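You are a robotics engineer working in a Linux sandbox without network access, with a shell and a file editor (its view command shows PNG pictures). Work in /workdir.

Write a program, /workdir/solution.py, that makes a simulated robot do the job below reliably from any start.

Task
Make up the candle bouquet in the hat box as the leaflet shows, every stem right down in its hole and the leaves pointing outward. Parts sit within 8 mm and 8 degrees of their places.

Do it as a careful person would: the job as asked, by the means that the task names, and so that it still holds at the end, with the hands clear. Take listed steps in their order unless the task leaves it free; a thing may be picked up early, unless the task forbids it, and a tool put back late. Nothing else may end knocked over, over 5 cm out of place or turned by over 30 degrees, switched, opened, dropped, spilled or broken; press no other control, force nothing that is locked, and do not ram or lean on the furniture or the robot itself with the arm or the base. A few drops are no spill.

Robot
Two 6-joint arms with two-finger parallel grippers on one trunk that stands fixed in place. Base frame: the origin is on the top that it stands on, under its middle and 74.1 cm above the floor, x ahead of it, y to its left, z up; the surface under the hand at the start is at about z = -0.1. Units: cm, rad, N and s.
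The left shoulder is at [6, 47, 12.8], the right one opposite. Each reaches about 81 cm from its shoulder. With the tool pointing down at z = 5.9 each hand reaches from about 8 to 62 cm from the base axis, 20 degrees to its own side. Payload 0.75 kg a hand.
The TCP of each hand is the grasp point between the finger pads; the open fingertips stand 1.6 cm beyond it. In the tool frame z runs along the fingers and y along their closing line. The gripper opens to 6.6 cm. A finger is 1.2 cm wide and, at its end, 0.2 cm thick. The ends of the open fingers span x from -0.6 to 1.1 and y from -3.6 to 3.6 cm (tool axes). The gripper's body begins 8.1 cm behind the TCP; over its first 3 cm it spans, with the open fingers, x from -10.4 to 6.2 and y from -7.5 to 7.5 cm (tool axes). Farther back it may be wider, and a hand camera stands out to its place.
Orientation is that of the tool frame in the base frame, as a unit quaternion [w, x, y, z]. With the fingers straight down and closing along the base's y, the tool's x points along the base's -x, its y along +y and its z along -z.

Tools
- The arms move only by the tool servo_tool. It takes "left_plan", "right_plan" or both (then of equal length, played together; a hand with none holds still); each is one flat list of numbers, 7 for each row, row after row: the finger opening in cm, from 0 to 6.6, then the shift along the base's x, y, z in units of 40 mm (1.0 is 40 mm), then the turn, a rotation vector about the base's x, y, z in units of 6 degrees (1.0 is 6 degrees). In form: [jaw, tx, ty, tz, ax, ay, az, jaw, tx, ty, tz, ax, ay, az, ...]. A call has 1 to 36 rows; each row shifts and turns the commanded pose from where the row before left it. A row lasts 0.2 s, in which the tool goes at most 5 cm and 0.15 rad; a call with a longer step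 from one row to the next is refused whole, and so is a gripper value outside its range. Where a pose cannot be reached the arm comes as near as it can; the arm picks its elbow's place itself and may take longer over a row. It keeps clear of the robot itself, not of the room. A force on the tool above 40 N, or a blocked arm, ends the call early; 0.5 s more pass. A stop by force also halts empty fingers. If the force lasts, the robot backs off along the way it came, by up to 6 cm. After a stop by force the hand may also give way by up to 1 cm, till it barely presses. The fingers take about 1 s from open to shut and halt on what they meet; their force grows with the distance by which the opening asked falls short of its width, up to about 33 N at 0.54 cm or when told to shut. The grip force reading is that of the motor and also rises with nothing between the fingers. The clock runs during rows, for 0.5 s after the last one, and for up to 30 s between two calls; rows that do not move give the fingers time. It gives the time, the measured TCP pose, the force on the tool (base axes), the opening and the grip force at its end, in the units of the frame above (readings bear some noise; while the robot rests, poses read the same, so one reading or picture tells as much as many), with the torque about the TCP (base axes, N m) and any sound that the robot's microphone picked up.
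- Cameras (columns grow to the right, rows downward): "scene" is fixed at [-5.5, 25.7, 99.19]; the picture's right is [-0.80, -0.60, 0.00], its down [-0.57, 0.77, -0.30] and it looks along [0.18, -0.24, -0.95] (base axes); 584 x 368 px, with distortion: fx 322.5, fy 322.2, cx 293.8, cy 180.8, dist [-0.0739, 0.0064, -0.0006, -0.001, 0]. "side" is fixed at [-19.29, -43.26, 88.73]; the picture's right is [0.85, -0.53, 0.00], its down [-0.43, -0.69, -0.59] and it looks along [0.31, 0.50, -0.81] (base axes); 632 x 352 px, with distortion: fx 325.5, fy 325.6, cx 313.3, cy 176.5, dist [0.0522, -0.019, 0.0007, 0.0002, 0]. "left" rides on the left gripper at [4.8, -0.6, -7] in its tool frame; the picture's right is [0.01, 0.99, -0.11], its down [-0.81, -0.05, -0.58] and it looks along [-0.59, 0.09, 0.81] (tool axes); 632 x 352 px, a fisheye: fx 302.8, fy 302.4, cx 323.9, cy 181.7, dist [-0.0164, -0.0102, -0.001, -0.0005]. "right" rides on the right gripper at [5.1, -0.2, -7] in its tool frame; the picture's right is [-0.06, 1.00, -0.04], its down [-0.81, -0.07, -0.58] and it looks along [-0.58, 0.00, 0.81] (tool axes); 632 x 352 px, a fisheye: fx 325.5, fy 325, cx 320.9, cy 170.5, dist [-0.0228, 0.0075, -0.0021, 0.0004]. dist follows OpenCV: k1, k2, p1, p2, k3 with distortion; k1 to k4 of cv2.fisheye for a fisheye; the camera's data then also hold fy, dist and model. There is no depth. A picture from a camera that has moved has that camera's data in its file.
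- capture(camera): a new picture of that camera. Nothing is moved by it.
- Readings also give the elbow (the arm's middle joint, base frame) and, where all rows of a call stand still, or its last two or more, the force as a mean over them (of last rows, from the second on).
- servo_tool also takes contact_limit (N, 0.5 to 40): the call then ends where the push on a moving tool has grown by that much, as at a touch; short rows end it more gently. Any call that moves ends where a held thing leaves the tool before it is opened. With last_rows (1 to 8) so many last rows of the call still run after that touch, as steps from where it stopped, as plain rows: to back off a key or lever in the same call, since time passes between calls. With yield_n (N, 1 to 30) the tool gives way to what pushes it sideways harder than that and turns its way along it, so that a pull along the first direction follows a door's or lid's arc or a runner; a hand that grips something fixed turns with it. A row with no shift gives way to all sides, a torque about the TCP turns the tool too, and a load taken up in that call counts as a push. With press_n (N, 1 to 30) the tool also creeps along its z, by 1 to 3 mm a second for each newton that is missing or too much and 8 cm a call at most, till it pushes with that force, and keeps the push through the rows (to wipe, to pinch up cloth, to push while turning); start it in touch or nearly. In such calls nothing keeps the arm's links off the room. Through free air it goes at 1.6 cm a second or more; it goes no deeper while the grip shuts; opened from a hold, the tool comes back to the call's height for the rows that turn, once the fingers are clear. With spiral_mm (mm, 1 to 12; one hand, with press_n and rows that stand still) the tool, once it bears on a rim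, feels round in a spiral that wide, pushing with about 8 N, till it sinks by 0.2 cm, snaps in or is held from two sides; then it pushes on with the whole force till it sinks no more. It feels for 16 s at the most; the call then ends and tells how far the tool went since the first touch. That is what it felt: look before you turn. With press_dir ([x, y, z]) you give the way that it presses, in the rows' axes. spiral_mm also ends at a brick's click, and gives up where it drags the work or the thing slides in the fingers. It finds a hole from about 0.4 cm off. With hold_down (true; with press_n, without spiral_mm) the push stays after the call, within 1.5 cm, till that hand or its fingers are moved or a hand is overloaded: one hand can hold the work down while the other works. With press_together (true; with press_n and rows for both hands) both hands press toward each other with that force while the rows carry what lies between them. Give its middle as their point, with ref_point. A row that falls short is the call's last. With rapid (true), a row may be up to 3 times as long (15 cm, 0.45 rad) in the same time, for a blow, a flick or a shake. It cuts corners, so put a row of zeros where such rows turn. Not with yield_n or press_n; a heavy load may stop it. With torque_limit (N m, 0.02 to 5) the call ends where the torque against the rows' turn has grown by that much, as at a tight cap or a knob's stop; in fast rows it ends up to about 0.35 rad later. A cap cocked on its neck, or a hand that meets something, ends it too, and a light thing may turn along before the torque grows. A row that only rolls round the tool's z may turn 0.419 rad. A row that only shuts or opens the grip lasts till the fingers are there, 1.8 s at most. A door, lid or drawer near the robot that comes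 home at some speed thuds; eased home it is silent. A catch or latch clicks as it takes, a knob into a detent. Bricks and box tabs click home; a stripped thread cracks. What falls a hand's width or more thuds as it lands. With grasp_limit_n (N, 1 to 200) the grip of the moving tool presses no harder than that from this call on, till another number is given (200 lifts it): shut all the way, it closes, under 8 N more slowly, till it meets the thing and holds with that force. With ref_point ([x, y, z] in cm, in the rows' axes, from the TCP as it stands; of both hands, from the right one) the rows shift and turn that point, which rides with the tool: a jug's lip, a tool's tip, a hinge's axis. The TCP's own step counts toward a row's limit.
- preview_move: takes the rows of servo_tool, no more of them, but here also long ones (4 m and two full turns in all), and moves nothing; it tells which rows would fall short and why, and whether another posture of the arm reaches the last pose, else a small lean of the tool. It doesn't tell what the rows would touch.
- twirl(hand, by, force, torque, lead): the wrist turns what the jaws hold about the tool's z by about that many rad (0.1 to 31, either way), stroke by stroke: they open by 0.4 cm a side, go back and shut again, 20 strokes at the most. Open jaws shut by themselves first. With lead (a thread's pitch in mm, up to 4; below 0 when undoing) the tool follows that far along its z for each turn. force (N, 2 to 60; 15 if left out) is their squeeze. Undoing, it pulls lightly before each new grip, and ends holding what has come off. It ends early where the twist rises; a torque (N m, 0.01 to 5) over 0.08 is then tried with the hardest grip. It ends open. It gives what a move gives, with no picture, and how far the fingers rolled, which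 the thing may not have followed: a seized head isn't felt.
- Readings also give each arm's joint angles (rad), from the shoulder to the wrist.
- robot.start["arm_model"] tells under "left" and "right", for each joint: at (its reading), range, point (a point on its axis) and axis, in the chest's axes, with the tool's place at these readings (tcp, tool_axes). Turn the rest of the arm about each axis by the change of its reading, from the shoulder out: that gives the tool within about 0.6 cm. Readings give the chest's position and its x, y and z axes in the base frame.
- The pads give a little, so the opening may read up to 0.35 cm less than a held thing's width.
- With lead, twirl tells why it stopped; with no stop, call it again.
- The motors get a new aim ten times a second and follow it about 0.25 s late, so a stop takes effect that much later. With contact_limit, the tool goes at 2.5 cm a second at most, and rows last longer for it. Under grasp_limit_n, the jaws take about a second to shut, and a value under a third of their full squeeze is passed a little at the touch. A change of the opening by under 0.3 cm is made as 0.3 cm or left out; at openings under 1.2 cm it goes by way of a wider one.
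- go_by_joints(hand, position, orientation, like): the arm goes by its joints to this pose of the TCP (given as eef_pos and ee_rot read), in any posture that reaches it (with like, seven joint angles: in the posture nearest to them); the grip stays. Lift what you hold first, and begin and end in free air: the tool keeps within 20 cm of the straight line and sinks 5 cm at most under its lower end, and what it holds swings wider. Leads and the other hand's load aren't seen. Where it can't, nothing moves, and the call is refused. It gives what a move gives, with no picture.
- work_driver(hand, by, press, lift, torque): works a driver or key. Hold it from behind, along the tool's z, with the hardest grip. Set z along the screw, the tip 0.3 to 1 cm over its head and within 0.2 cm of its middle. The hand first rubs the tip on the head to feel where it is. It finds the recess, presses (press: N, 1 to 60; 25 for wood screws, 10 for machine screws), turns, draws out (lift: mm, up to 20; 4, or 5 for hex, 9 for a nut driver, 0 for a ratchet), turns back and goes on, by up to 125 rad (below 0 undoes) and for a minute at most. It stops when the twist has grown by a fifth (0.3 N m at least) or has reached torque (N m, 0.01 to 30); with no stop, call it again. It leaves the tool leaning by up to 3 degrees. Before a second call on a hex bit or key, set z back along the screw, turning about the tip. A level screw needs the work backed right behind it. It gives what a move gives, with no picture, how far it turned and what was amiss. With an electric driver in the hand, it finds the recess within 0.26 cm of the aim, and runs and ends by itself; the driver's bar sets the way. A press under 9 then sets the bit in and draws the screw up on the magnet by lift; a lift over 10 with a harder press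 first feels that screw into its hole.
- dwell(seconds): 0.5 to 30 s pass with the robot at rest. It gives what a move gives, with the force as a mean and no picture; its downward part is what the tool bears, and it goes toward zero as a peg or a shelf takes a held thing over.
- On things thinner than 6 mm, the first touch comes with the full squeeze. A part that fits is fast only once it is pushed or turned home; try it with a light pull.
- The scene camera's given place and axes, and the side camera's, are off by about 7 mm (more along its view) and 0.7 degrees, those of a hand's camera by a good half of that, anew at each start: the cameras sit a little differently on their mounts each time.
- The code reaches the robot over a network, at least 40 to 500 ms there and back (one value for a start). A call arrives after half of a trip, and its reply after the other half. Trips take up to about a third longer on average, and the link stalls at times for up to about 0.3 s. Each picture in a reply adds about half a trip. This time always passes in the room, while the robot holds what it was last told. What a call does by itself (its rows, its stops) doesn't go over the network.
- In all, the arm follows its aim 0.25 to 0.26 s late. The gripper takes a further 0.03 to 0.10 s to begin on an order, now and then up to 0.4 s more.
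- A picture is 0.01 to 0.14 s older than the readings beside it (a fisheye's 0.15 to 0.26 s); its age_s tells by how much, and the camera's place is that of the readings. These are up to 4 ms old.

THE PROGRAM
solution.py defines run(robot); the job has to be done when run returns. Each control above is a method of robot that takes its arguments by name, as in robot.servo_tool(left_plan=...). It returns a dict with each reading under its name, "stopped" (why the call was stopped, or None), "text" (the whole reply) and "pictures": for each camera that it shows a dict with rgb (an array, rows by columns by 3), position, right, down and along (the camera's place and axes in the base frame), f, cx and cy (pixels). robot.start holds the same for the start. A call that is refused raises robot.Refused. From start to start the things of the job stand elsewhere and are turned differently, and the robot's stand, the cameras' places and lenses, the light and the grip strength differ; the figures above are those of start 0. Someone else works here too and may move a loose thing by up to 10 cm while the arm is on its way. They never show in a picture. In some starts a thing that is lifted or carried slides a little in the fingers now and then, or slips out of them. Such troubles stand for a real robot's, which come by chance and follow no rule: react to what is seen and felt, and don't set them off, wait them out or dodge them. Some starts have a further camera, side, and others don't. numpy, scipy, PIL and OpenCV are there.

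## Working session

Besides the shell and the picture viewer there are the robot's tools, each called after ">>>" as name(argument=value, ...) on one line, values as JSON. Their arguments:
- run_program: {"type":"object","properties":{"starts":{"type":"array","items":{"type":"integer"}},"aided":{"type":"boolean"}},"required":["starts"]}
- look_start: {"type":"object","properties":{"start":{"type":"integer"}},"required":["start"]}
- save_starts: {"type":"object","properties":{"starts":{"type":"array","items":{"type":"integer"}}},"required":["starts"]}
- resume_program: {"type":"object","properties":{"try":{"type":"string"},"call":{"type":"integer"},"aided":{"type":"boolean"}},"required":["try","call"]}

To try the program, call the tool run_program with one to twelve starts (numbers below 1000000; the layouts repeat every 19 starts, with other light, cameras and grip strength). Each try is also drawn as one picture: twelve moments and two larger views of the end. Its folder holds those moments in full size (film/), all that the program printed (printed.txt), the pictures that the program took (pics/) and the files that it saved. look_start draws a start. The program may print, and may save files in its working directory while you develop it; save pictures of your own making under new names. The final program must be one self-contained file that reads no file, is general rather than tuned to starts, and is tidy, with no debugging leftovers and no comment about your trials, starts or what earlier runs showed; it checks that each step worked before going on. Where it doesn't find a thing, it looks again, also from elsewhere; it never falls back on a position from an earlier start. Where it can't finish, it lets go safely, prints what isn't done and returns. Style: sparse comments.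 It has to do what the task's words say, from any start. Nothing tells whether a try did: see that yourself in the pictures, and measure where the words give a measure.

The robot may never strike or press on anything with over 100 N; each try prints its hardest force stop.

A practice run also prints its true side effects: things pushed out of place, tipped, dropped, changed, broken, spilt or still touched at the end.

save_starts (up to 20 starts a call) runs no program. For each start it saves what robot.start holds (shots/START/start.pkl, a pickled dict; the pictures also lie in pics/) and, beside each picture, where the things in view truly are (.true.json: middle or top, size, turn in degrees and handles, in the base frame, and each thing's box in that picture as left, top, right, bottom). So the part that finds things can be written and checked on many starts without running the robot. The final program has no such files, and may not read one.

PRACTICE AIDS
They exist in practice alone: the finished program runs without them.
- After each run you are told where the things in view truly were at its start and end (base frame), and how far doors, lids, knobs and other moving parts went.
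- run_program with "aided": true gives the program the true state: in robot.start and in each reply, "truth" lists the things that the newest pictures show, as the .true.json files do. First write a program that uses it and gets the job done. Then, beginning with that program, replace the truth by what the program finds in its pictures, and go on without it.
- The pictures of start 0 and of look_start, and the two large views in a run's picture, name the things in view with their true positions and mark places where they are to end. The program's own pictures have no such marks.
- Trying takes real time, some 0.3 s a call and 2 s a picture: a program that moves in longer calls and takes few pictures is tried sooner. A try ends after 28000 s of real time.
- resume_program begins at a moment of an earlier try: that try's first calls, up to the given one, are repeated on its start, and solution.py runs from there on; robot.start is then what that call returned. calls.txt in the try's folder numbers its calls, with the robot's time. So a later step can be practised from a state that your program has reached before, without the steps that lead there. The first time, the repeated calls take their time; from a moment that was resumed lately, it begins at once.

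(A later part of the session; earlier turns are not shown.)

View /workdir/v/a.png

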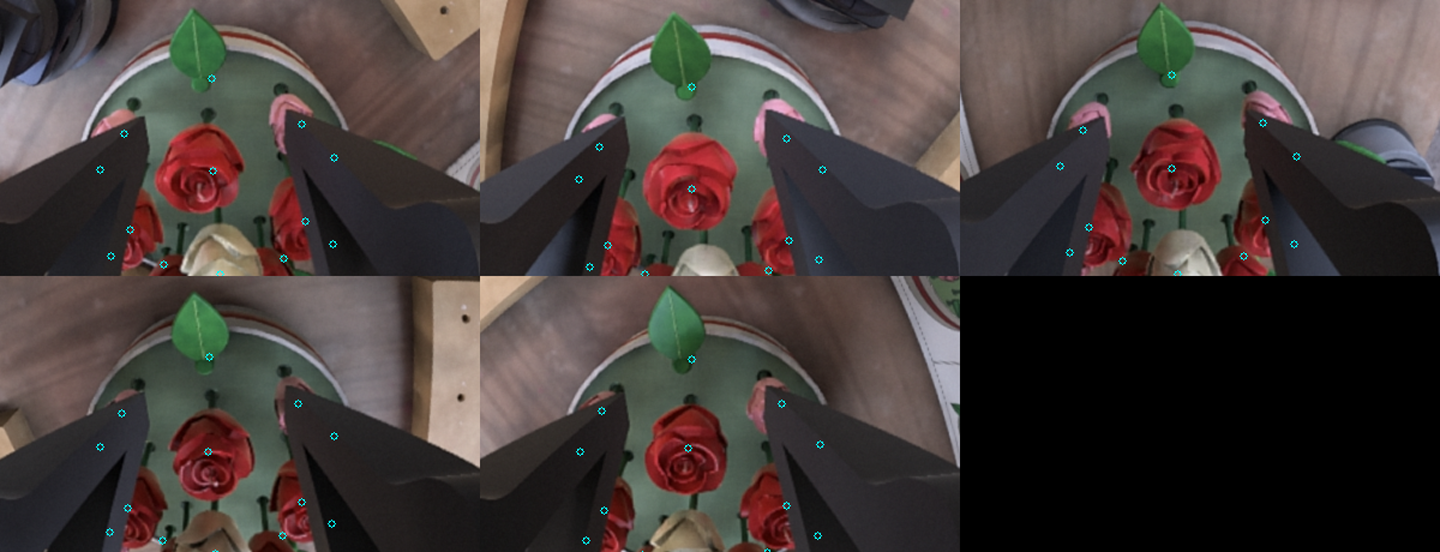

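```bash
cd /workdir && wc -l src/*.py && cat src/a_core.py src/b_box.py
```

```text
  230 src/a_core.py
  277 src/b_box.py
  271 src/c_arm.py
   33 src/chaos.py
  101 src/d_plan.py
   52 src/dev.py
  431 src/e_job.py
 1395 total
"""Make up the candle bouquet: leaves, white rose, red roses, then buds.

Each arm first calibrates itself and its camera on the holes of the hat box and of its rack.
Lengths are in cm and angles in rad.
"""
import contextlib
import functools
import itertools
from dataclasses import dataclass

import cv2
import numpy as np
from scipy.optimize import brentq, least_squares, linear_sum_assignment, minimize
from scipy.spatial.transform import Rotation

UP = np.array([0.0, 0.0, 1.0])
DEG = np.pi / 180

UPPER_ARM, FOREARM, HAND = np.array([5.955, 0.0, 30.0]), 30.0, 19.98
SHOULDER_BACK, ELBOW_STRAIGHT, WRIST_BENT, ROLL_END = -0.45, 0.6, 2.1, 2.93
OPEN = 6.6
FINGERTIPS = np.array([0.33, 0.0, 1.6])
TRUNK = np.array([(0, 0, 3, 5.6), (0, 0, 7, 5), (0, 0, 10, 3.8)]
                 + [(3.8 - 0.38 * z, 0, z, 2.6) for z in range(13, 40, 2)])

BOX_HEIGHT, BOX_DEPTH = 6.1, 3.4
RIM_RADIUS, RIM_HEIGHT = 9.95, 0.7
RACK_HEIGHT, RACK_DEPTH = 3.6, 3.0
STEM_RADIUS = 0.22
CEILING = 19.0  # above every flower
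SQUEEZE = 25


@dataclass(frozen=True)
class Kind:
    """A kind of stem. Heights count from its tip."""
    name: str
    head: tuple  # (height, radius) from the bottom up
    crown: tuple  # (height, radius) of the head's top face
    top: float
    grip_height: float
    grip_point: tuple  # where that height lies in the tool frame
    grip_width: float
    lean: float  # the hand's lean at which its camera sees the tip best


LEAF = Kind("leaf", ((5.3, 0.47), (6.0, 0.47), (6.5, 0.47)), (7.0, 0.45), 9.1,
            5.5, (0.25, 0, 1.6), 0.95, 16 * DEG)
WHITE = Kind("white rose", ((10.0, 1.2), (11.4, 1.75), (12.8, 2.05)), (13.7, 1.1), 15.0,
             12.7, (0.33, 0, 0.7), 3.75, 6 * DEG)
RED = Kind("red rose", ((7.5, 1.3), (9.0, 1.75), (10.6, 2.1)), (11.4, 1.1), 13.0,
           10.4, (0.33, 0, 0.7), 3.8, 6 * DEG)
BUD = Kind("bud", ((6.0, 0.7), (7.2, 1.1), (8.4, 1.25), (9.6, 1.15)), (9.9, 0.65), 10.8,
           8.4, (0.33, 0, 0.7), 2.2, 8 * DEG)
ORDER = LEAF, WHITE, RED, BUD

BOX_HOLES = np.r_[0, [radius * np.exp(1j * (first + 72 * k) * DEG)
                      for radius, first in ((5.2, 0), (8.3, 0), (8.1, 36)) for k in range(5)]]
HOLE_KINDS = [WHITE] + 5 * [RED] + 5 * [LEAF] + 5 * [BUD]
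RACK_HOLES = np.array([complex(x, y) for x in (-10.5, -3.5, 3.5, 10.5) for y in (-4, 4)])


class Trouble(Exception):
    """A step did not go as planned."""


class Slipped(Exception):
    """The held stem has left the fingers."""


# ---------------------------------------------------------------- geometry

def rot_y(a):
    c, s = np.cos(a), np.sin(a)
    return np.array([[c, 0, s], [0, 1, 0], [-s, 0, c]])


def rot_z(a):
    c, s = np.cos(a), np.sin(a)
    return np.array([[c, -s, 0], [s, c, 0], [0, 0, 1]])


def turn(vector):
    return cv2.Rodrigues(np.array(vector, float))[0]


def turn_vector(rotation):
    return Rotation.from_matrix(rotation).as_rotvec()


def wrap(angle, period=2 * np.pi):
    return (angle + period / 2) % period - period / 2


def norm(v):
    return np.linalg.norm(v, axis=-1)


def unit(v):
    return v / norm(v)[..., None]


def bearing(v):
    return np.arctan2(v[..., 1], v[..., 0])


def level(angle):
    return np.stack([np.cos(angle), np.sin(angle), np.zeros_like(angle)], -1)


def hand_axes(side_angle, lean=0.0):
    """Fingers down, the camera toward side_angle, the wrist leaning that way by lean."""
    return rot_z(side_angle) @ rot_y(lean) @ np.diag([1.0, -1.0, -1.0])


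# ---------------------------------------------------------------- pictures

class View:
    """A picture with its camera."""

    def __init__(self, picture):
        self.rgb = np.asarray(picture["rgb"], np.float32)
        self.place = np.array(picture["position"], float)
        axes = np.array([picture["right"], picture["down"], picture["along"]], float).T
        self.axes = Rotation.from_matrix(axes).as_matrix()
        self.focal = np.array([picture["f"], picture.get("fy", picture["f"])])
        self.middle = np.array([picture["cx"], picture["cy"]])
        self.dist = np.array(picture.get("dist", np.zeros(5)), float)
        self.fisheye = picture.get("model") == "fisheye"
        self.clear = np.ones(self.rgb.shape[:2], np.float32)
        self.reading = self.tool = None

    def pixels(self, local):
        d = self.dist
        if self.fisheye:
            r = np.hypot(local[..., 0], local[..., 1]) + 1e-12
            t = np.arctan2(r, local[..., 2])
            t2 = np.minimum(t * t, 1.7)
            bent = t * (1 + t2 * (d[0] + t2 * (d[1] + t2 * (d[2] + t2 * d[3]))))
            flat = local[..., :2] * (bent / r)[..., None]
        else:
            x, y = local[..., 0] / local[..., 2], local[..., 1] / local[..., 2]
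            r2 = x * x + y * y
            k = 1 + r2 * (d[0] + r2 * (d[1] + r2 * d[4]))
            flat = np.stack([x * k + 2 * d[2] * x * y + d[3] * (r2 + 2 * x * x),
                             y * k + d[2] * (r2 + 2 * y * y) + 2 * d[3] * x * y], -1)
        return flat * self.focal + self.middle

    def project(self, points):
        return self.pixels((points - self.place) @ self.axes)

    def rays(self, pixels):
        flat = (np.asarray(pixels, float) - self.middle) / self.focal
        for _ in range(8):
            r = norm(flat)[..., None] + 1e-12
            local = np.concatenate([flat, r / np.tan(r) if self.fisheye else np.ones_like(r)], -1)
            flat = flat + (pixels - self.pixels(local)) / self.focal
        return unit(local) @ self.axes.T

    def at_height(self, pixels, z):
        rays = self.rays(pixels)
        return self.place + rays * ((z - self.place[2]) / rays[..., 2])[..., None]

    def shows(self, pixels):
        return sample(self.clear, pixels) > 0.99


def sample(image, pixels):
    """Bilinear values at pixels of any shape, zero outside the image."""
    flat = np.asarray(pixels, np.float32).reshape(-1, 2)
    count = len(flat)
    grid = np.zeros((count // 256 + 1, 256, 2), np.float32)
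    grid.reshape(-1, 2)[:count] = flat
    values = cv2.remap(image, grid, None, cv2.INTER_LINEAR).reshape(-1, *image.shape[2:])
    return values[:count].reshape(np.shape(pixels)[:-1] + image.shape[2:])


def plane_grid(middle, half_x, half_y, step):
    x, y = np.meshgrid(np.arange(-half_x, half_x + 1e-6, step),
                       np.arange(-half_y, half_y + 1e-6, step), indexing="ij")
    return middle + np.stack([x, y, np.zeros_like(x)], -1)


def blur(image, sigma):
    return cv2.GaussianBlur(np.asarray(image, np.float32), (0, 0), sigma)


def ring_mean(image, inner, outer):
    n = int(np.ceil(outer))
    r = np.hypot(*np.mgrid[-n:n + 1, -n:n + 1])
    kernel = ((r >= inner) & (r <= outer)).astype(np.float32)
    return cv2.filter2D(np.asarray(image, np.float32), -1, kernel / kernel.sum())


def peak(score):
    return np.unravel_index(np.argmax(score), score.shape)


def ramp(x, zero, one):
    return np.clip((x - zero) / (one - zero), 0, 1)


def tints(rgb):
    """Log ratios of red and of blue to green."""
    log = np.log(rgb + 6)
    return log[..., 0] - log[..., 1], log[..., 2] - log[..., 1]


def foam_likeness(rgb):
    red, blue = tints(rgb)
    return (ramp(red, -0.06, -0.14) * ramp(red, -0.62, -0.48) * ramp(blue, 0.02, -0.04)
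            * ramp(blue, -0.6, -0.45) * ramp(rgb[..., 1], 60, 85))


def is_wood(rgb):
    red, blue = tints(rgb)
    return (red > -0.08) & (red < 0.5) & (blue < 0.04) & (red > blue + 0.08)


def greenness(rgb):
    return ramp(np.maximum(*tints(rgb)), -0.02, -0.5)


def petal_likeness(kind, rgb):
    blush = np.mean(tints(rgb), 0)
    if kind is RED:
        return ramp(blush, 0.3, 0.9)
    if kind is BUD:
        return ramp(blush, 0.0, 0.25) - ramp(blush, 0.4, 0.9)
    return 0.3 * ramp(abs(blush + 0.08), 0.3, 0.15)


# ---------------------------------------------------------------- the hat box and the racks

class Board:
    """Something with a pattern of upright holes, at a pose (x, y, z, yaw)."""

    def __init__(self, pattern, depth, finder, pose):
        self.pattern, self.depth, self.finder = pattern, depth, finder
        self.pose = np.array(pose, float)

    def holes(self, pose=None):
        x, y, z, yaw = self.pose if pose is None else pose
        flat = complex(x, y) + self.pattern * np.exp(1j * yaw)
        return np.c_[flat.real, flat.imag, np.full(len(flat), z)]

    def bottoms(self):
        return self.holes() - self.depth * UP

    def spots(self, view):
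        return view.at_height(self.finder(view, self.pose[:3]), self.pose[2])

    def name(self, spots, tolerance):
        """The spots that lie on a hole, and the numbers of those holes."""
        spot, numbers = np.nonzero(norm(spots[:, None] - self.holes()) < tolerance)
        return spots[spot], numbers

    def search(self, spots, middle, doubt):
        """Lay the pattern over the spots, near a middle that is known to within doubt."""
        if not len(spots):
            self.pose[:2] = middle[:2]
            return
        seen = spots[:, 0] + 1j * spots[:, 1]
        fits = []
        for twist in np.arange(-90, 90, 1.5) * DEG:
            middles = seen[:, None] - self.pattern * np.exp(1j * (self.pose[3] + twist))
            tried = middles.ravel()
            gaps = abs(middles - tried[:, None, None]).min(2)
            cost = (np.minimum(gaps / 0.8, 1).sum(1) + 0.5 * abs(twist)
                    + (abs(tried - complex(*middle[:2])) / doubt) ** 2)
            best = tried[cost.argmin()]
            fits.append((cost.min(), best.real, best.imag, self.pose[2], self.pose[3] + twist))
        self.pose = np.array(min(fits)[1:])

    def adjust(self, spots, numbers):
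        """Shift and turn the pose a little, onto spots of known holes."""
        holes = self.holes()[numbers]
        middle = holes.mean(0)
        levers, misses = holes - middle, spots - holes
        twist = np.cross(levers, misses)[:, 2].sum() / ((levers ** 2).sum() + 15)
        place = spots.mean(0) + rot_z(twist) @ (self.pose[:3] - middle)
        self.pose = np.r_[place, self.pose[3] + twist]

    def track(self, view):
        """Follow a small shift. Gives the holes seen, by number, or None if the board has moved."""
        all_spots = self.spots(view)
        spots, numbers = self.name(all_spots, 0.65)
        log('   track', len(all_spots), numbers, (spots - self.holes()[numbers])[:, :2].mean(0) if len(spots) else '', norm(spots - self.holes()[numbers]).max(initial=0))
        if len(spots) < len(all_spots) / 2:
            return None
        if len(spots):
            self.adjust(spots, numbers)
        return dict(zip(numbers, spots))


def spot_box(views, z):
    """The middle of the green disc, or None."""
    grid = plane_grid(np.array([18.0, 0.0, z]), 30, 36, 0.25)
    foam = np.mean([foam_likeness(sample(blur(view.rgb, 0.8), view.project(grid)))
                    * view.shows(view.project(grid)) for view in views], 0)
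    score = ring_mean(foam, 0, 38) - 0.5 * ring_mean(foam, 40, 48)
    best = peak(score)
    log('   spot', grid[best], score[best])
    return grid[best] if score[best] > 0.08 else None


def spot_rim(views, near):
    """The middle of the box by its thin white rim, which shows however full it is."""
    grid = plane_grid(near + RIM_HEIGHT * UP, 18, 18, 0.1)
    votes = 0
    for view in views:
        white = np.log(blur(view.rgb.min(2), 0.7) + 10)
        ridge = cv2.morphologyEx(white, cv2.MORPH_TOPHAT, cv2.getStructuringElement(cv2.MORPH_ELLIPSE, (15, 15)))
        by_foam = cv2.dilate(ramp(greenness(blur(view.rgb, 1.0)), 0.1, 0.25), np.ones((9, 9)))
        votes += sample(ramp(ridge, 0.05, 0.3) * by_foam * view.clear, view.project(grid))
    inner = np.s_[105:-105, 105:-105]
    score = ring_mean(votes, 10 * RIM_RADIUS - 1.5, 10 * RIM_RADIUS + 1.5)
    return grid[inner][peak(score[inner])] - RIM_HEIGHT * UP


def foam_holes(view, near):
    """Pixels of the dark round spots that have foam all round them."""
    grid = plane_grid(near, 13, 13, 0.05)
    pixels = view.project(grid)
    top = sample(view.rgb, pixels)
    light = blur(top[..., 1], 1.2)
    foam = (np.mean(tints(blur(top, 2)), 0) < -0.06) & view.shows(pixels)
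    around = ring_mean(light, 12, 15) + 1
    spread = np.sqrt(np.maximum(ring_mean(light ** 2, 12, 15) - (around - 1) ** 2, 0)) / around
    dark = 1 - ring_mean(light, 0, 4) / around
    steep = unit(grid - view.place)[..., 2] < -0.62
    good = (dark > 0.3) & (ring_mean(foam, 12, 15) > 0.85) & (spread < 0.25 * dark) & steep
    found = []
    for i, j in np.argwhere(good & (dark == cv2.dilate(dark, np.ones((21, 21))))):
        if min(i, j) < 10 or max(i, j) >= len(grid) - 10:
            continue
        window = np.s_[i - 9:i + 10, j - 9:j + 10]
        depth = 1 - light[window] / around[i, j]
        weight = ramp(depth / depth.max(), 0.45, 0.7)
        found.append(view.project(np.tensordot(weight, grid[window], 2) / weight.sum()))
    return np.array(found).reshape(-1, 2)


def wood_holes(view, near):
    """Pixels of the dark round spots in wood. Their far sides don't count: stems cover them."""
    grid = plane_grid(near, 24, 20, 0.08)
    pixels = view.project(grid)
    smooth = blur(view.rgb, 0.7)
    light = smooth[..., 0]
    wood = light * is_wood(smooth) * view.clear
    core = ring_mean(sample(light, pixels), 0, 3.5)
    steep = unit(grid - view.place)[..., 2] < -0.6
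    likely = (core < 0.75 * ring_mean(sample(wood, pixels), 7, 9)) & view.shows(pixels) & steep
    spokes = level(bearing(grid[likely] - view.place)[:, None] + np.linspace(70, 290, 9) * DEG)
    around = sample(wood, view.project(grid[likely][:, None] + 0.65 * spokes)).min(1, initial=255)
    dark = np.zeros_like(core)
    dark[likely] = 1 - core[likely] / (around + 1)
    radii = np.arange(0.01, 0.7, 0.02)
    found = []
    for middle in grid[(dark > 0.35) & (dark == cv2.dilate(dark, np.ones((17, 17))))]:
        spokes = level(bearing(middle - view.place) + np.linspace(70, 290, 15) * DEG)
        circle = np.c_[spokes[:, :2], np.ones(len(spokes))]
        for _ in range(3):
            profile = sample(light, view.project(middle + radii[:, None, None] * spokes))
            floor = np.median(profile[:10])
            inside = ramp(profile, np.maximum(profile[-3:].mean(0), floor + 1), floor)
            edge = 0.02 * ramp(inside, 0.3, 0.7).sum(0)
            fit = np.linalg.lstsq(circle, edge, rcond=None)[0]
            middle = middle + (*fit[:2], 0)
        if 0.25 < fit[2] < 0.46 and np.std(circle @ fit - edge) < 0.035:
            found.append(view.project(middle))
    return np.array(found).reshape(-1, 2)


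# ---------------------------------------------------------------- stems in pictures

def blade_points(out, across):
    """Points of a leaf's blade from its stem's tip; across is -1 and 1 at the edges."""
    out, across = np.meshgrid(out, across)
    half = np.interp(out, (0.4, 1.0, 1.7, 2.4, 3.2, 4.0, 4.6), (0.3, 0.9, 1.35, 1.45, 1.15, 0.55, 0.1))
    return np.stack([out, across * half, 6.26 + 0.595 * out], -1).reshape(-1, 3)


def blade_direction(view, tip, near=0.0, within=np.pi):
    """The way that an upright leaf's blade points, and how well it fits (up to 1)."""
    green = greenness(blur(view.rgb, 0.8))
    angles = near + np.arange(-within, within, 0.5 * DEG)
    turns = np.array([rot_z(angle).T for angle in angles])
    out = np.linspace(1.2, 4.4, 17)
    score = 0
    for across, sign in (((-0.9, -0.7, -0.4, 0.4, 0.7, 0.9), 1), ((-1.6, -1.3, -1.1, 1.1, 1.3, 1.6), -1)):
        pixels = view.project(tip + blade_points(out, across) @ turns)
        shown = view.shows(pixels)
        score += sign * ((sample(green, pixels) - 0.4) * shown).sum(1) / (shown.sum(1) + 10)
    return angles[score.argmax()], score.max()


def leaf_stance(view, bottom, outward):
    """How far a leaf stands above the bottom of its hole and is turned from outward, and the fit."""
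    fits = [(rise, *blade_direction(view, bottom + rise * UP, outward, 60 * DEG))
            for rise in np.arange(-0.3, 2.6, 0.1)]
    rise, blade, fit = max(fits, key=lambda found: found[2])
    return max(rise + 0.1, 0), blade - outward, fit


def presence(views, kind, tip):
    """How well the pictures show an upright stem of this kind at tip (up to 1)."""
    height, radius = max(kind.head, key=lambda ring: ring[1])
    scores = []
    for view in views:
        pixels = view.project(plane_grid(tip + height * UP, radius / 2, radius / 2, radius / 8))
        shown = view.shows(pixels)
        if shown.mean() > 0.7 and kind is LEAF:
            scores.append(blade_direction(view, tip)[1])
        elif shown.mean() > 0.7:
            scores.append(petal_likeness(kind, sample(blur(view.rgb, 1.0), pixels[shown])).mean())
    return np.median(scores) if scores else 0.0


def head_points(kind, tip):
    """Points on the top of a held stem's head and on its camera's side, in the tool frame."""
    heights, radii = np.array([*kind.head, kind.crown]).T
    height, around = np.meshgrid(np.linspace(kind.grip_height - 1, heights[-1], 36), np.linspace(-1, 1, 21))
    side = 0.95 * np.interp(height, heights, radii)[..., None] * level(around) + height[..., None] * UP
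    top = plane_grid(heights[-1] * UP, 0.8 * radii[-1], 0.8 * radii[-1], radii[-1] / 14)
    up = unit(kind.grip_point - tip)
    across = unit(np.cross(up, (1, 0, 0)))
    return tip + np.vstack([*side, *top]) @ np.array([np.cross(across, up), across, up])


def follow_head(before, after, kind, tip):
    """Where a held stem's tip has gone in the tool frame, going by its head, and the fit (up to 1)."""
    points, grip = head_points(kind, tip), np.array(kind.grip_point)

    def moved(points, motion):
        return (points - grip) @ rot_y(motion[3] / 3).T + grip + motion[:3]

    @functools.cache
    def texture(view, sigma):
        if kind is LEAF:
            return ramp(greenness(blur(view.rgb, sigma)), 0.05, 0.6)
        light = np.log(view.rgb.sum(2) + 30)
        return np.tanh((blur(light, sigma) - blur(light, 3 * sigma)) / 0.06)

    def pattern(view, points, sigma):
        values = sample(texture(view, sigma), view.project(view.tool[0] + points @ view.tool[1].T))
        return unit(values - values.mean() + 1e-9)

    def fit(motion, sigma):
        return pattern(before, points, sigma) @ pattern(after, moved(points, motion), sigma)

    def cost(motion, sigma):
        return motion ** 2 @ (0.5, 0.5, 0.02, 0.5) - fit(motion, sigma)

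    rough = min((np.r_[slide * unit(grip - tip) + (x, 0, 0), 0]
                 for slide in np.arange(-0.8, 2.6, 0.1) for x in np.arange(-0.5, 0.6, 0.1)),
                key=lambda motion: cost(motion, 2.0))
    motion = minimize(cost, rough, (1.2,), "Nelder-Mead",
                      options={"initial_simplex": rough + 0.06 * np.eye(5, 4), "xatol": 0.002}).x
    log('   head', moved(tip, motion) - tip, motion, fit(motion, 1.2))
    return moved(tip, motion), fit(motion, 1.2)


def find_tip(view, kind, expected):
    """The tip of the held stem in the tool frame, seen against the foam, or None."""
    place, axes = view.tool
    grip = np.array(kind.grip_point)
    length, along = norm(expected - grip), unit(expected - grip)

    def pixel(point):
        return view.project(place + point @ axes.T)

    head = [expected - height * along + (radius + 0.2, 0, 0) for height, radius in kind.head]
    base, aim = pixel(grip), pixel(expected)
    rows = np.arange(pixel(np.array(head))[:, 1].min(), 1, -0.5)
    share = (rows - base[1]) / (aim[1] - base[1])
    halves = [norm(pixel(point + (0, STEM_RADIUS, 0)) - pixel(point)) for point in (grip, expected)]
    half = np.interp(share, (0, 1), halves)
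    columns = base[0] + (aim[0] - base[0] + np.linspace(-2.4, 2.4, 41)[:, None] * halves[1]) * share
    red, green, blue = cv2.split(blur(view.rgb, 0.8) + 10)

    def darkness(image):
        """For each line from the head and each row, how much darker it is than both its sides."""
        at = [sample(image, np.dstack(np.broadcast_arrays(columns + k * half, rows)))
              for k in (-1.7, -0.55, 0.55, 1.7)]
        return np.minimum(at[0] - at[1], at[3] - at[2])

    # Colour shows the stem against any ground, but fades toward the tip, which mirrors the foam.
    coloured = np.maximum(*(darkness(weight * np.log(red + blue) - np.log(green)) for weight in (1.0, 1.6)))
    plain = darkness(np.log(red + blue))
    runs = np.cumsum(np.sqrt(np.clip(coloured, 0, 1)) - 0.22, 1)
    line = runs.max(1).argmax()
    profile = np.maximum(coloured[line], plain[line])
    end = np.cumsum(np.clip(profile, 0, 0.14) - 0.07).argmax()
    if end < 8:
        log('   tip none')
        return None
    last = slice(end - 8, end + 1)
    end += np.cumsum(profile[last] - 0.45 * profile[last].max()).argmax() - 8
    crisp = profile[max(end - 8, 0):end + 1].mean() - profile[end + 4:end + 12].sum() / 8
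    found = np.array([columns[line, end], rows[end] + 0.25 * half[end]])
    if (rows[end] < 4 or crisp < 0.12) and aim[1] < found[1]:
        found = base + (found - base) * (aim[1] - base[1]) / (found[1] - base[1])
    ray, eye = view.rays(found) @ axes, (view.place - place) @ axes - grip
    tip = grip + eye + ray * (np.sqrt(max((eye @ ray) ** 2 - eye @ eye + length ** 2, 0)) - eye @ ray)
    log('   tip', crisp, tip - expected, found)
    return tip
```

```bash
cd /workdir && cat src/c_arm.py src/d_plan.py
```

```text
# ---------------------------------------------------------------- the arms

def finger_edges(opening, sign):
    """Three edges that outline a fingertip for the hand camera, in the tool frame."""
    y = opening / 2
    return np.array([[(1.13, y + 0.83, 0.1), (0.83, y + 0.18, 1.6)],
                     [(0.83, y, 1.6), (-0.16, y, 1.6)],
                     [(-0.16, y, 1.6), (-1.23, y + 0.29, -1.4)]]) * (1, sign, 1)


def finger_hull(opening, sign):
    corners = [(x, opening / 2 + y, z)
               for z, xs, ys in ((1.6, (-0.2, 0.85), (0, 0.2)),
                                 (-3.0, (-1.8, 2.2), (0.3, 3.2)),
                                 (-6.5, (-2.4, 2.4), (0.1, 3.5)))
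               for x in xs for y in ys]
    return np.array(corners) * (1, sign, 1)


class Arm:
    """One arm with its camera. Poses are true ones: readings plus the calibrated errors."""

    def __init__(self, robot, side):
        self.robot, self.side = robot, side
        self.sign = 1 if side == "left" else -1
        model = robot.start["arm_model"][side]
        chest = np.array(robot.start["chest position"])
        self.shoulder = chest + model["point"][1]
        self.error = np.zeros(12)  # joint offsets, then the camera's shift and turn on its mount
        self.slack = np.zeros(6)
        self.jaw = OPEN
        self.box = self.rack = None
        self.tip = None  # of the held stem, in the tool frame
        self.note(robot.start)
        self.lens = view = View(robot.start["pictures"][side])
        axes = Rotation.from_matrix(np.array(model["tool_axes"]).T).as_matrix()
        self.mount = axes.T @ (view.place - chest - model["tcp"]), axes.T @ view.axes

    def forward(self, q):
        axes = rot_z(q[0]) @ rot_y(q[1])
        elbow = self.shoulder + axes @ UPPER_ARM
        axes = axes @ rot_y(q[2])
        wrist = elbow + FOREARM * axes[:, 2]
        axes = axes @ rot_z(q[3]) @ rot_y(q[4]) @ rot_z(q[5])
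        return wrist + HAND * axes[:, 2], axes

    def inverse(self, place, axes):
        wrist = place - HAND * axes[:, 2] - self.shoulder
        d, upper = norm(wrist), norm(UPPER_ARM)
        crook = np.arctan2(UPPER_ARM[0], UPPER_ARM[2])
        at_shoulder = np.arccos(min((upper ** 2 + d * d - FOREARM ** 2) / (2 * upper * d), 1))
        at_elbow = np.arccos(min((d * d - upper ** 2 - FOREARM ** 2) / (2 * upper * FOREARM), 1))
        q = [bearing(wrist), np.arccos(wrist[2] / d) - at_shoulder - crook, at_elbow + crook]
        m = (rot_z(q[0]) @ rot_y(q[1] + q[2])).T @ axes
        return np.array(q + [np.arctan2(m[1, 2], m[0, 2]), np.arccos(np.clip(m[2, 2], -1, 1)),
                             np.arctan2(m[2, 1], -m[2, 0])])

    def note(self, reply):
        q = np.delete(reply[self.side + "_joint angles"], 2)
        q[[0, 3, 5]] *= -self.sign
        # The place is read more finely than the joints are.
        place = self.forward(q)[0]
        slope = np.array([self.forward(q + 1e-5 * e)[0] - place for e in np.eye(6)]).T / 1e-5
        miss = reply[self.side + "_eef_pos"] - place
        self.reading = q + slope.T @ np.linalg.solve(slope @ slope.T + 60 * np.eye(3), miss)
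        self.width = reply[self.side + "_grip_width"]
        self.force = np.array(reply[self.side + "_contact_force"])

    @property
    def joints(self):
        return self.reading + self.error[:6]

    @property
    def pose(self):
        return self.forward(self.joints)

    @property
    def lowest(self):
        return FINGERTIPS if self.tip is None else self.tip

    def camera_on_tool(self, error=None):
        error = self.error if error is None else error
        return self.mount[0] + error[6:9], turn(error[9:12]) @ self.mount[1]

    def sight(self, pixel, distance):
        """The point of the tool frame that shows at a pixel."""
        offset, facing = self.camera_on_tool()
        return offset + distance * facing @ (self.lens.rays(np.array(pixel)) @ self.lens.axes)

    def aim(self, view, error=None):
        """Give a picture of this hand its true camera pose."""
        error = self.error if error is None else error
        place, axes = view.tool = self.forward(view.reading + error[:6])
        offset, facing = self.camera_on_tool(error)
        view.place, view.axes = place + axes @ offset, axes @ facing
        return view

    def look(self):
        view = View(self.robot.capture(camera=self.side)["pictures"][self.side])
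        axes = view.axes @ self.mount[1].T
        view.reading = (self.inverse(view.place - axes @ self.mount[0], axes) + self.reading) / 2
        place, axes = self.aim(view).tool
        for sign in (1, -1):
            hull = finger_hull(self.width, sign)
            hull = (hull[:, None] + hull[None]).reshape(-1, 3) / 2
            outline = cv2.convexHull(view.project(place + hull @ axes.T).round().astype(np.int32))
            cv2.fillConvexPoly(view.clear, outline, 0)
        view.clear = cv2.erode(view.clear, np.ones((5, 5)))
        return view

    def send(self, rows, **options):
        for first in range(0, len(rows), 36):
            plan = [float(value) for row in rows[first:first + 36] for value in row]
            try:
                reply = self.robot.servo_tool(**{self.side + "_plan": plan}, **options)
            except self.robot.Refused as refusal:
                raise Trouble(refusal) from refusal
            self.note(reply)
            if self.tip is not None and self.jaw == 0 and (
                    "left the tool" in (reply["stopped"] or "") or self.width < 0.25):
                raise Slipped
            if reply["stopped"]:
                raise Trouble(reply["stopped"])

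    def follow(self, path, step, rest=1):
        """Run along path(0..1), which gives true joint angles, leading each joint by its play."""
        count = 2
        while True:
            share = np.linspace(0, 1, count + 1)
            share -= 0.5 * np.sin(2 * np.pi * share) / (2 * np.pi)
            wanted = np.array([path(s) for s in share]) - self.error[:6]
            wanted[0] = self.reading
            shifts, turns = self.steps(wanted)
            excess = max(norm(shifts).max() / step, norm(turns).max() / 0.115)
            if excess <= 1:
                break
            count = max(count + 1, int(count * excess))
            if count > 200:
                raise Trouble("no smooth way for the arm")
        sag, play = map(np.array, zip(*map(self.give, wanted)))
        slack = [self.slack]
        for change in np.diff(wanted, axis=0) / play[1:]:
            slack.append(np.clip(slack[-1] + np.clip(10 * change, -1, 1), -1, 1))
        rows = [[self.jaw, *shift / 4, *swing / (6 * DEG)]
                for shift, swing in zip(*self.steps(wanted + sag + play * slack))]
        self.send(rows + rest * [[self.jaw] + 6 * [0]])
        self.slack = np.clip(slack[-1] + (wanted[-1] - self.reading) / play[-1], -1, 1)

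    def give(self, q):
        """How far the joints sag behind their aim, and how far friction holds them off it."""
        out = norm((self.forward(q)[0] - self.shoulder)[:2])
        return (np.array([0, 0.002 - 0.00048 * out, -0.007, 0, 0, 0]),
                np.array([0.002, 0.0055 + 0.00024 * out, 0.008, 0.002, 0.0035, 0.003]))

    def steps(self, joints):
        places, axes = map(np.array, zip(*map(self.forward, joints)))
        return np.diff(places, axis=0), turn_vector(axes[1:] @ axes[:-1].transpose(0, 2, 1))

    def where(self, point):
        place, axes = self.pose
        return place + axes @ point

    def reach(self, point, target, axes):
        """Joints that put a point of the hand on target, tilting about it as little as needed."""
        across = level(bearing(target - self.shoulder) + np.pi / 2)

        def joints(tilt):
            tilted = turn(tilt * across) @ axes
            return self.inverse(target - tilted @ point, tilted)

        def least_tilt(spare, most):
            for tilt in np.linspace(0, most, 19):
                if spare(joints(tilt)) >= 0:
                    return tilt and brentq(lambda less: spare(joints(less)), 0, tilt, xtol=1e-4)
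            raise Trouble("out of reach")

        q = joints(least_tilt(lambda q: q[1] - SHOULDER_BACK, 0.9) or least_tilt(
            lambda q: max(min(q[2] - ELBOW_STRAIGHT, WRIST_BENT - q[4]), SHOULDER_BACK - q[1]), -0.9))
        q[4] = min(q[4], WRIST_BENT)
        return q

    def swing(self, point, target, axes):
        """Go by the joints, with the point changing its height evenly."""
        start, end, height = self.joints, self.reach(point, target, axes), self.where(point)[2]
        end[5] = np.clip(end[5], -ROLL_END, ROLL_END)

        def path(s):
            place, axes = self.forward(start + s * (end - start))
            place[2] = height + s * (target[2] - height) - axes[2] @ point
            return self.inverse(place, axes)

        self.follow(path, 3.7)

    def slide(self, point, target, axes, step=2.5, rest=1):
        """Move a point of the hand in a straight line."""
        start, facing = self.where(point), self.pose[1]
        swing = turn_vector(axes @ facing.T)
        rest_of_tilt = self.joints - self.reach(point, start, facing)
        self.follow(lambda s: (1 - s) * rest_of_tilt + self.reach(
            point, start + s * (target - start), turn(min(1.5 * s, 1) * swing) @ facing), step, rest)

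    def settle(self, point, target, axes, across=0.1, height=0.2):
        """Nudge the hand, against the joints' friction, until a point of it is on target."""
        axes = self.forward(self.reach(point, target, axes))[1]
        for _ in range(7):
            miss, facing = target - self.where(point), self.pose[1]
            askew = norm(turn_vector(axes @ facing.T)) > 1.0 * DEG
            log('      settle', miss, norm(turn_vector(axes @ facing.T)) / DEG)
            if norm(miss[:2]) < across and abs(miss[2]) < height and not askew:
                return
            self.slide(point, target - 0.15 * miss, axes if askew else facing, rest=0)
        if norm(target - self.where(point)) > 2 * (across + height):
            raise Trouble("the hand doesn't get to its place")

    def set_jaw(self, opening, **options):
        self.jaw = opening
        self.send(3 * [[opening] + 6 * [0]], **options)

    def let_go(self, opening):
        self.tip = None
        self.set_jaw(opening)

    def find_fingertips(self, views):
        """Where the open fingertips show, as (point in the tool frame, pixel) pairs."""
        image = blur(np.mean([view.rgb[..., 1] for view in views], 0), 0.7)
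        offset, facing = self.camera_on_tool()
        share = np.linspace(0.1, 0.9, 9)[:, None, None]
        found = []
        for sign in (1, -1):
            edges = finger_edges(OPEN, sign)
            rim = views[0].pixels((edges[:, 0] * (1 - share) + edges[:, 1] * share - offset) @ facing)
            outward = unit(rim[-1] - rim[0])[:, ::-1] * (-sign, sign)
            shift = np.zeros(2)
            for reach, step, gap in ((45, 1.0, 2.0), (1.5, 0.1, 1.0)):
                shifts = shift + plane_grid(np.zeros(3), reach, reach, step)[..., :2]
                at = shifts[:, :, None, None] + rim
                contrast = sample(image, at + gap * outward) - sample(image, at - gap * outward)
                shift = shifts[peak(contrast.sum((2, 3)))]
            found.append((edges[1].mean(0), rim[4, 1] + shift))
        return found

    def calibrate(self, sightings, fingertips=()):
        """Fit the arm's errors and its boards to sightings (view, board, pixels, hole numbers)."""
        boards = [board for board in (self.box, self.rack) if board]
        spread = np.array([0.035, 0.012, 0.012] + 3 * [0.035] + 3 * [0.4] + 3 * [0.008]
                          + len(boards) * [5, 5, 1, 1])
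        poses = np.concatenate([board.pose for board in boards])

        def misses(x):
            holes = {board: board.holes(pose) for board, pose in zip(boards, x[12:].reshape(-1, 4))}
            offset, facing = self.camera_on_tool(x)
            return ([self.aim(view, x).project(holes[board][numbers]) - pixels
                     for view, board, pixels, numbers in sightings]
                    + [2 * (sightings[0][0].pixels((point - offset) @ facing) - pixel)
                       for point, pixel in fingertips])

        def residuals(x):
            drift = 0.5 * (x - np.r_[np.zeros(12), poses]) / spread
            return np.concatenate([drift] + [miss.ravel() for miss in misses(x)])

        fit = least_squares(residuals, np.r_[self.error, poses], loss="soft_l1", x_scale=spread,
                            max_nfev=40).x
        worst = max(np.median(norm(miss)) for miss in misses(fit)[:len(sightings)])
        log('   fit', len(sightings[-1][2]), fit[12:16], worst)
        if worst > 1.8:
            raise Trouble("the pictures of the holes don't agree")
        self.error = fit[:12]
        for board, pose in zip(boards, fit[12:].reshape(-1, 4)):
            board.pose = pose


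# ---------------------------------------------------------------- choosing grips

@dataclass(eq=False)
class Stem:
    kind: Kind
    arm: Arm
    slot: int
    blade: float = 0.0  # a leaf's direction against its rack
    failed_holes: tuple = ()


@dataclass
class Move:
    cost: float
    stem: Stem
    hole: int
    lean: float
    take_side: float  # the camera's side against the rack
    put_side: float  # and against the box
    beside: float = -1.3  # how far beside its hole the tip was last looked at
    view: View = None  # the latest picture of the stem in the fingers
    lost: bool = False  # whether it may have slid there unseen


def stem_balls(kind, tip, blade):
    """Balls (x, y, z, radius) that fill out an upright stem."""
    balls = [(0, 0, height, radius) for height, radius in kind.head]
    if kind is LEAF:
        points = blade_points((1.5, 2.5, 3.5, 4.2), (-0.6, 0.6)) @ rot_z(blade).T
        balls += [(*point, 0.7) for point in points]
    else:
        balls.append((0, 0, kind.top - 0.6, 0.6))
    return np.array(balls) + (*tip, 0)


def hand_points(arm, opening):
    """Points on the outside of the fingers, the camera and the gripper's body."""
    fingers = [(x, sign * (opening / 2 + y), 1.6 - h)
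               for h in np.arange(0, 6.1, 1.0) for sign in (1, -1)
               for x in (-0.2 - 0.36 * h, 0.3, 0.85 + 0.3 * h) for y in (0.08 * h, 0.2 + 0.47 * h)]
    camera = arm.camera_on_tool()[0] + list(itertools.product((-0.6, 1.5), (-0.8, 0.8), (0.6,)))
    rail = list(itertools.product((-3.5, -0.5, 2.5), np.linspace(-7.5, 7.5, 9), (-7, -10)))
    bracket = list(itertools.product((-10.5, -7), (-2.5, 0, 2.5), (-8.5, -14)))
    return np.vstack([fingers, camera, rail, bracket])


def pose_cost(arm, kind, tip, axes, rise, points, balls):
    """How awkward it is to hold an upright stem at tip and to raise it from there."""
    place = tip + kind.grip_height * UP - axes @ kind.grip_point
    q = arm.inverse(place + rise * UP, axes)
    gap = (norm((place + points @ axes.T)[:, None] - balls[:, :3]) - balls[:, 3]).min()
    spares = np.array([(q[1] - SHOULDER_BACK) / 0.05, (q[2] - ELBOW_STRAIGHT) / 0.6,
                       (WRIST_BENT - q[4]) / 0.13, (ROLL_END - abs(q[5])) / 0.12, gap / 1.0])
    return 4 * (np.maximum(1 - spares, 0) ** 2).sum() + 20 * (spares < 0).sum() + 0.03 * q[5] ** 2


def plan_moves(stem, holes, balls):
    """For each hole, the lean and the sides from which a stem is best taken and put in."""
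    arm, kind = stem.arm, stem.kind
    wide, narrow = hand_points(arm, wide_opening(kind)), hand_points(arm, release_opening(kind))

    @functools.cache
    def take(side, lean):
        tip = arm.rack.bottoms()[stem.slot]
        return pose_cost(arm, kind, tip, hand_axes(arm.rack.pose[3] + side, lean), RACK_DEPTH, wide, balls)

    def put(hole, side, lean):
        tip = arm.box.bottoms()[hole]
        return pose_cost(arm, kind, tip, hand_axes(arm.box.pose[3] + side, lean), BOX_DEPTH + 1, narrow, balls)

    def options(hole):
        outward = np.angle(BOX_HOLES[hole])
        sides = np.arange(-180, 180, 15) * DEG
        for extra in np.arange(-4, 17, 2) * DEG:
            lean = kind.lean + extra
            cost = (extra / (3 * DEG if extra < 0 else 5 * DEG)) ** 2 + 5 * stem.failed_holes.count(hole)
            if kind is LEAF:
                # The blade is frail, so it has to point out between the fingers.
                for skew in np.arange(-20, 21, 5) * DEG:
                    taken, placed = stem.blade + np.pi + skew, outward + np.pi + skew
                    yield Move(cost + (skew / (10 * DEG)) ** 2 + take(taken, lean) + put(hole, placed, lean),
                               stem, hole, lean, taken, placed)
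            else:
                # From outside the bouquet the camera sees the hole past the other flowers.
                taking, taken = min((take(side, lean), side) for side in sides)
                putting, placed = min(
                    (put(hole, outward + side, lean) + (hole > 0) * (side / (30 * DEG)) ** 2, outward + side)
                    for side in sides if hole == 0 or abs(side) < 80 * DEG)
                yield Move(cost + taking + putting, stem, hole, lean, taken, placed)

    return [min(options(hole), key=lambda move: move.cost) for hole in holes]


def wide_opening(kind):
    return min(kind.grip_width + 3.2, OPEN)


def release_opening(kind):
    return 3.6 if kind is LEAF else kind.grip_width + 1.4
```

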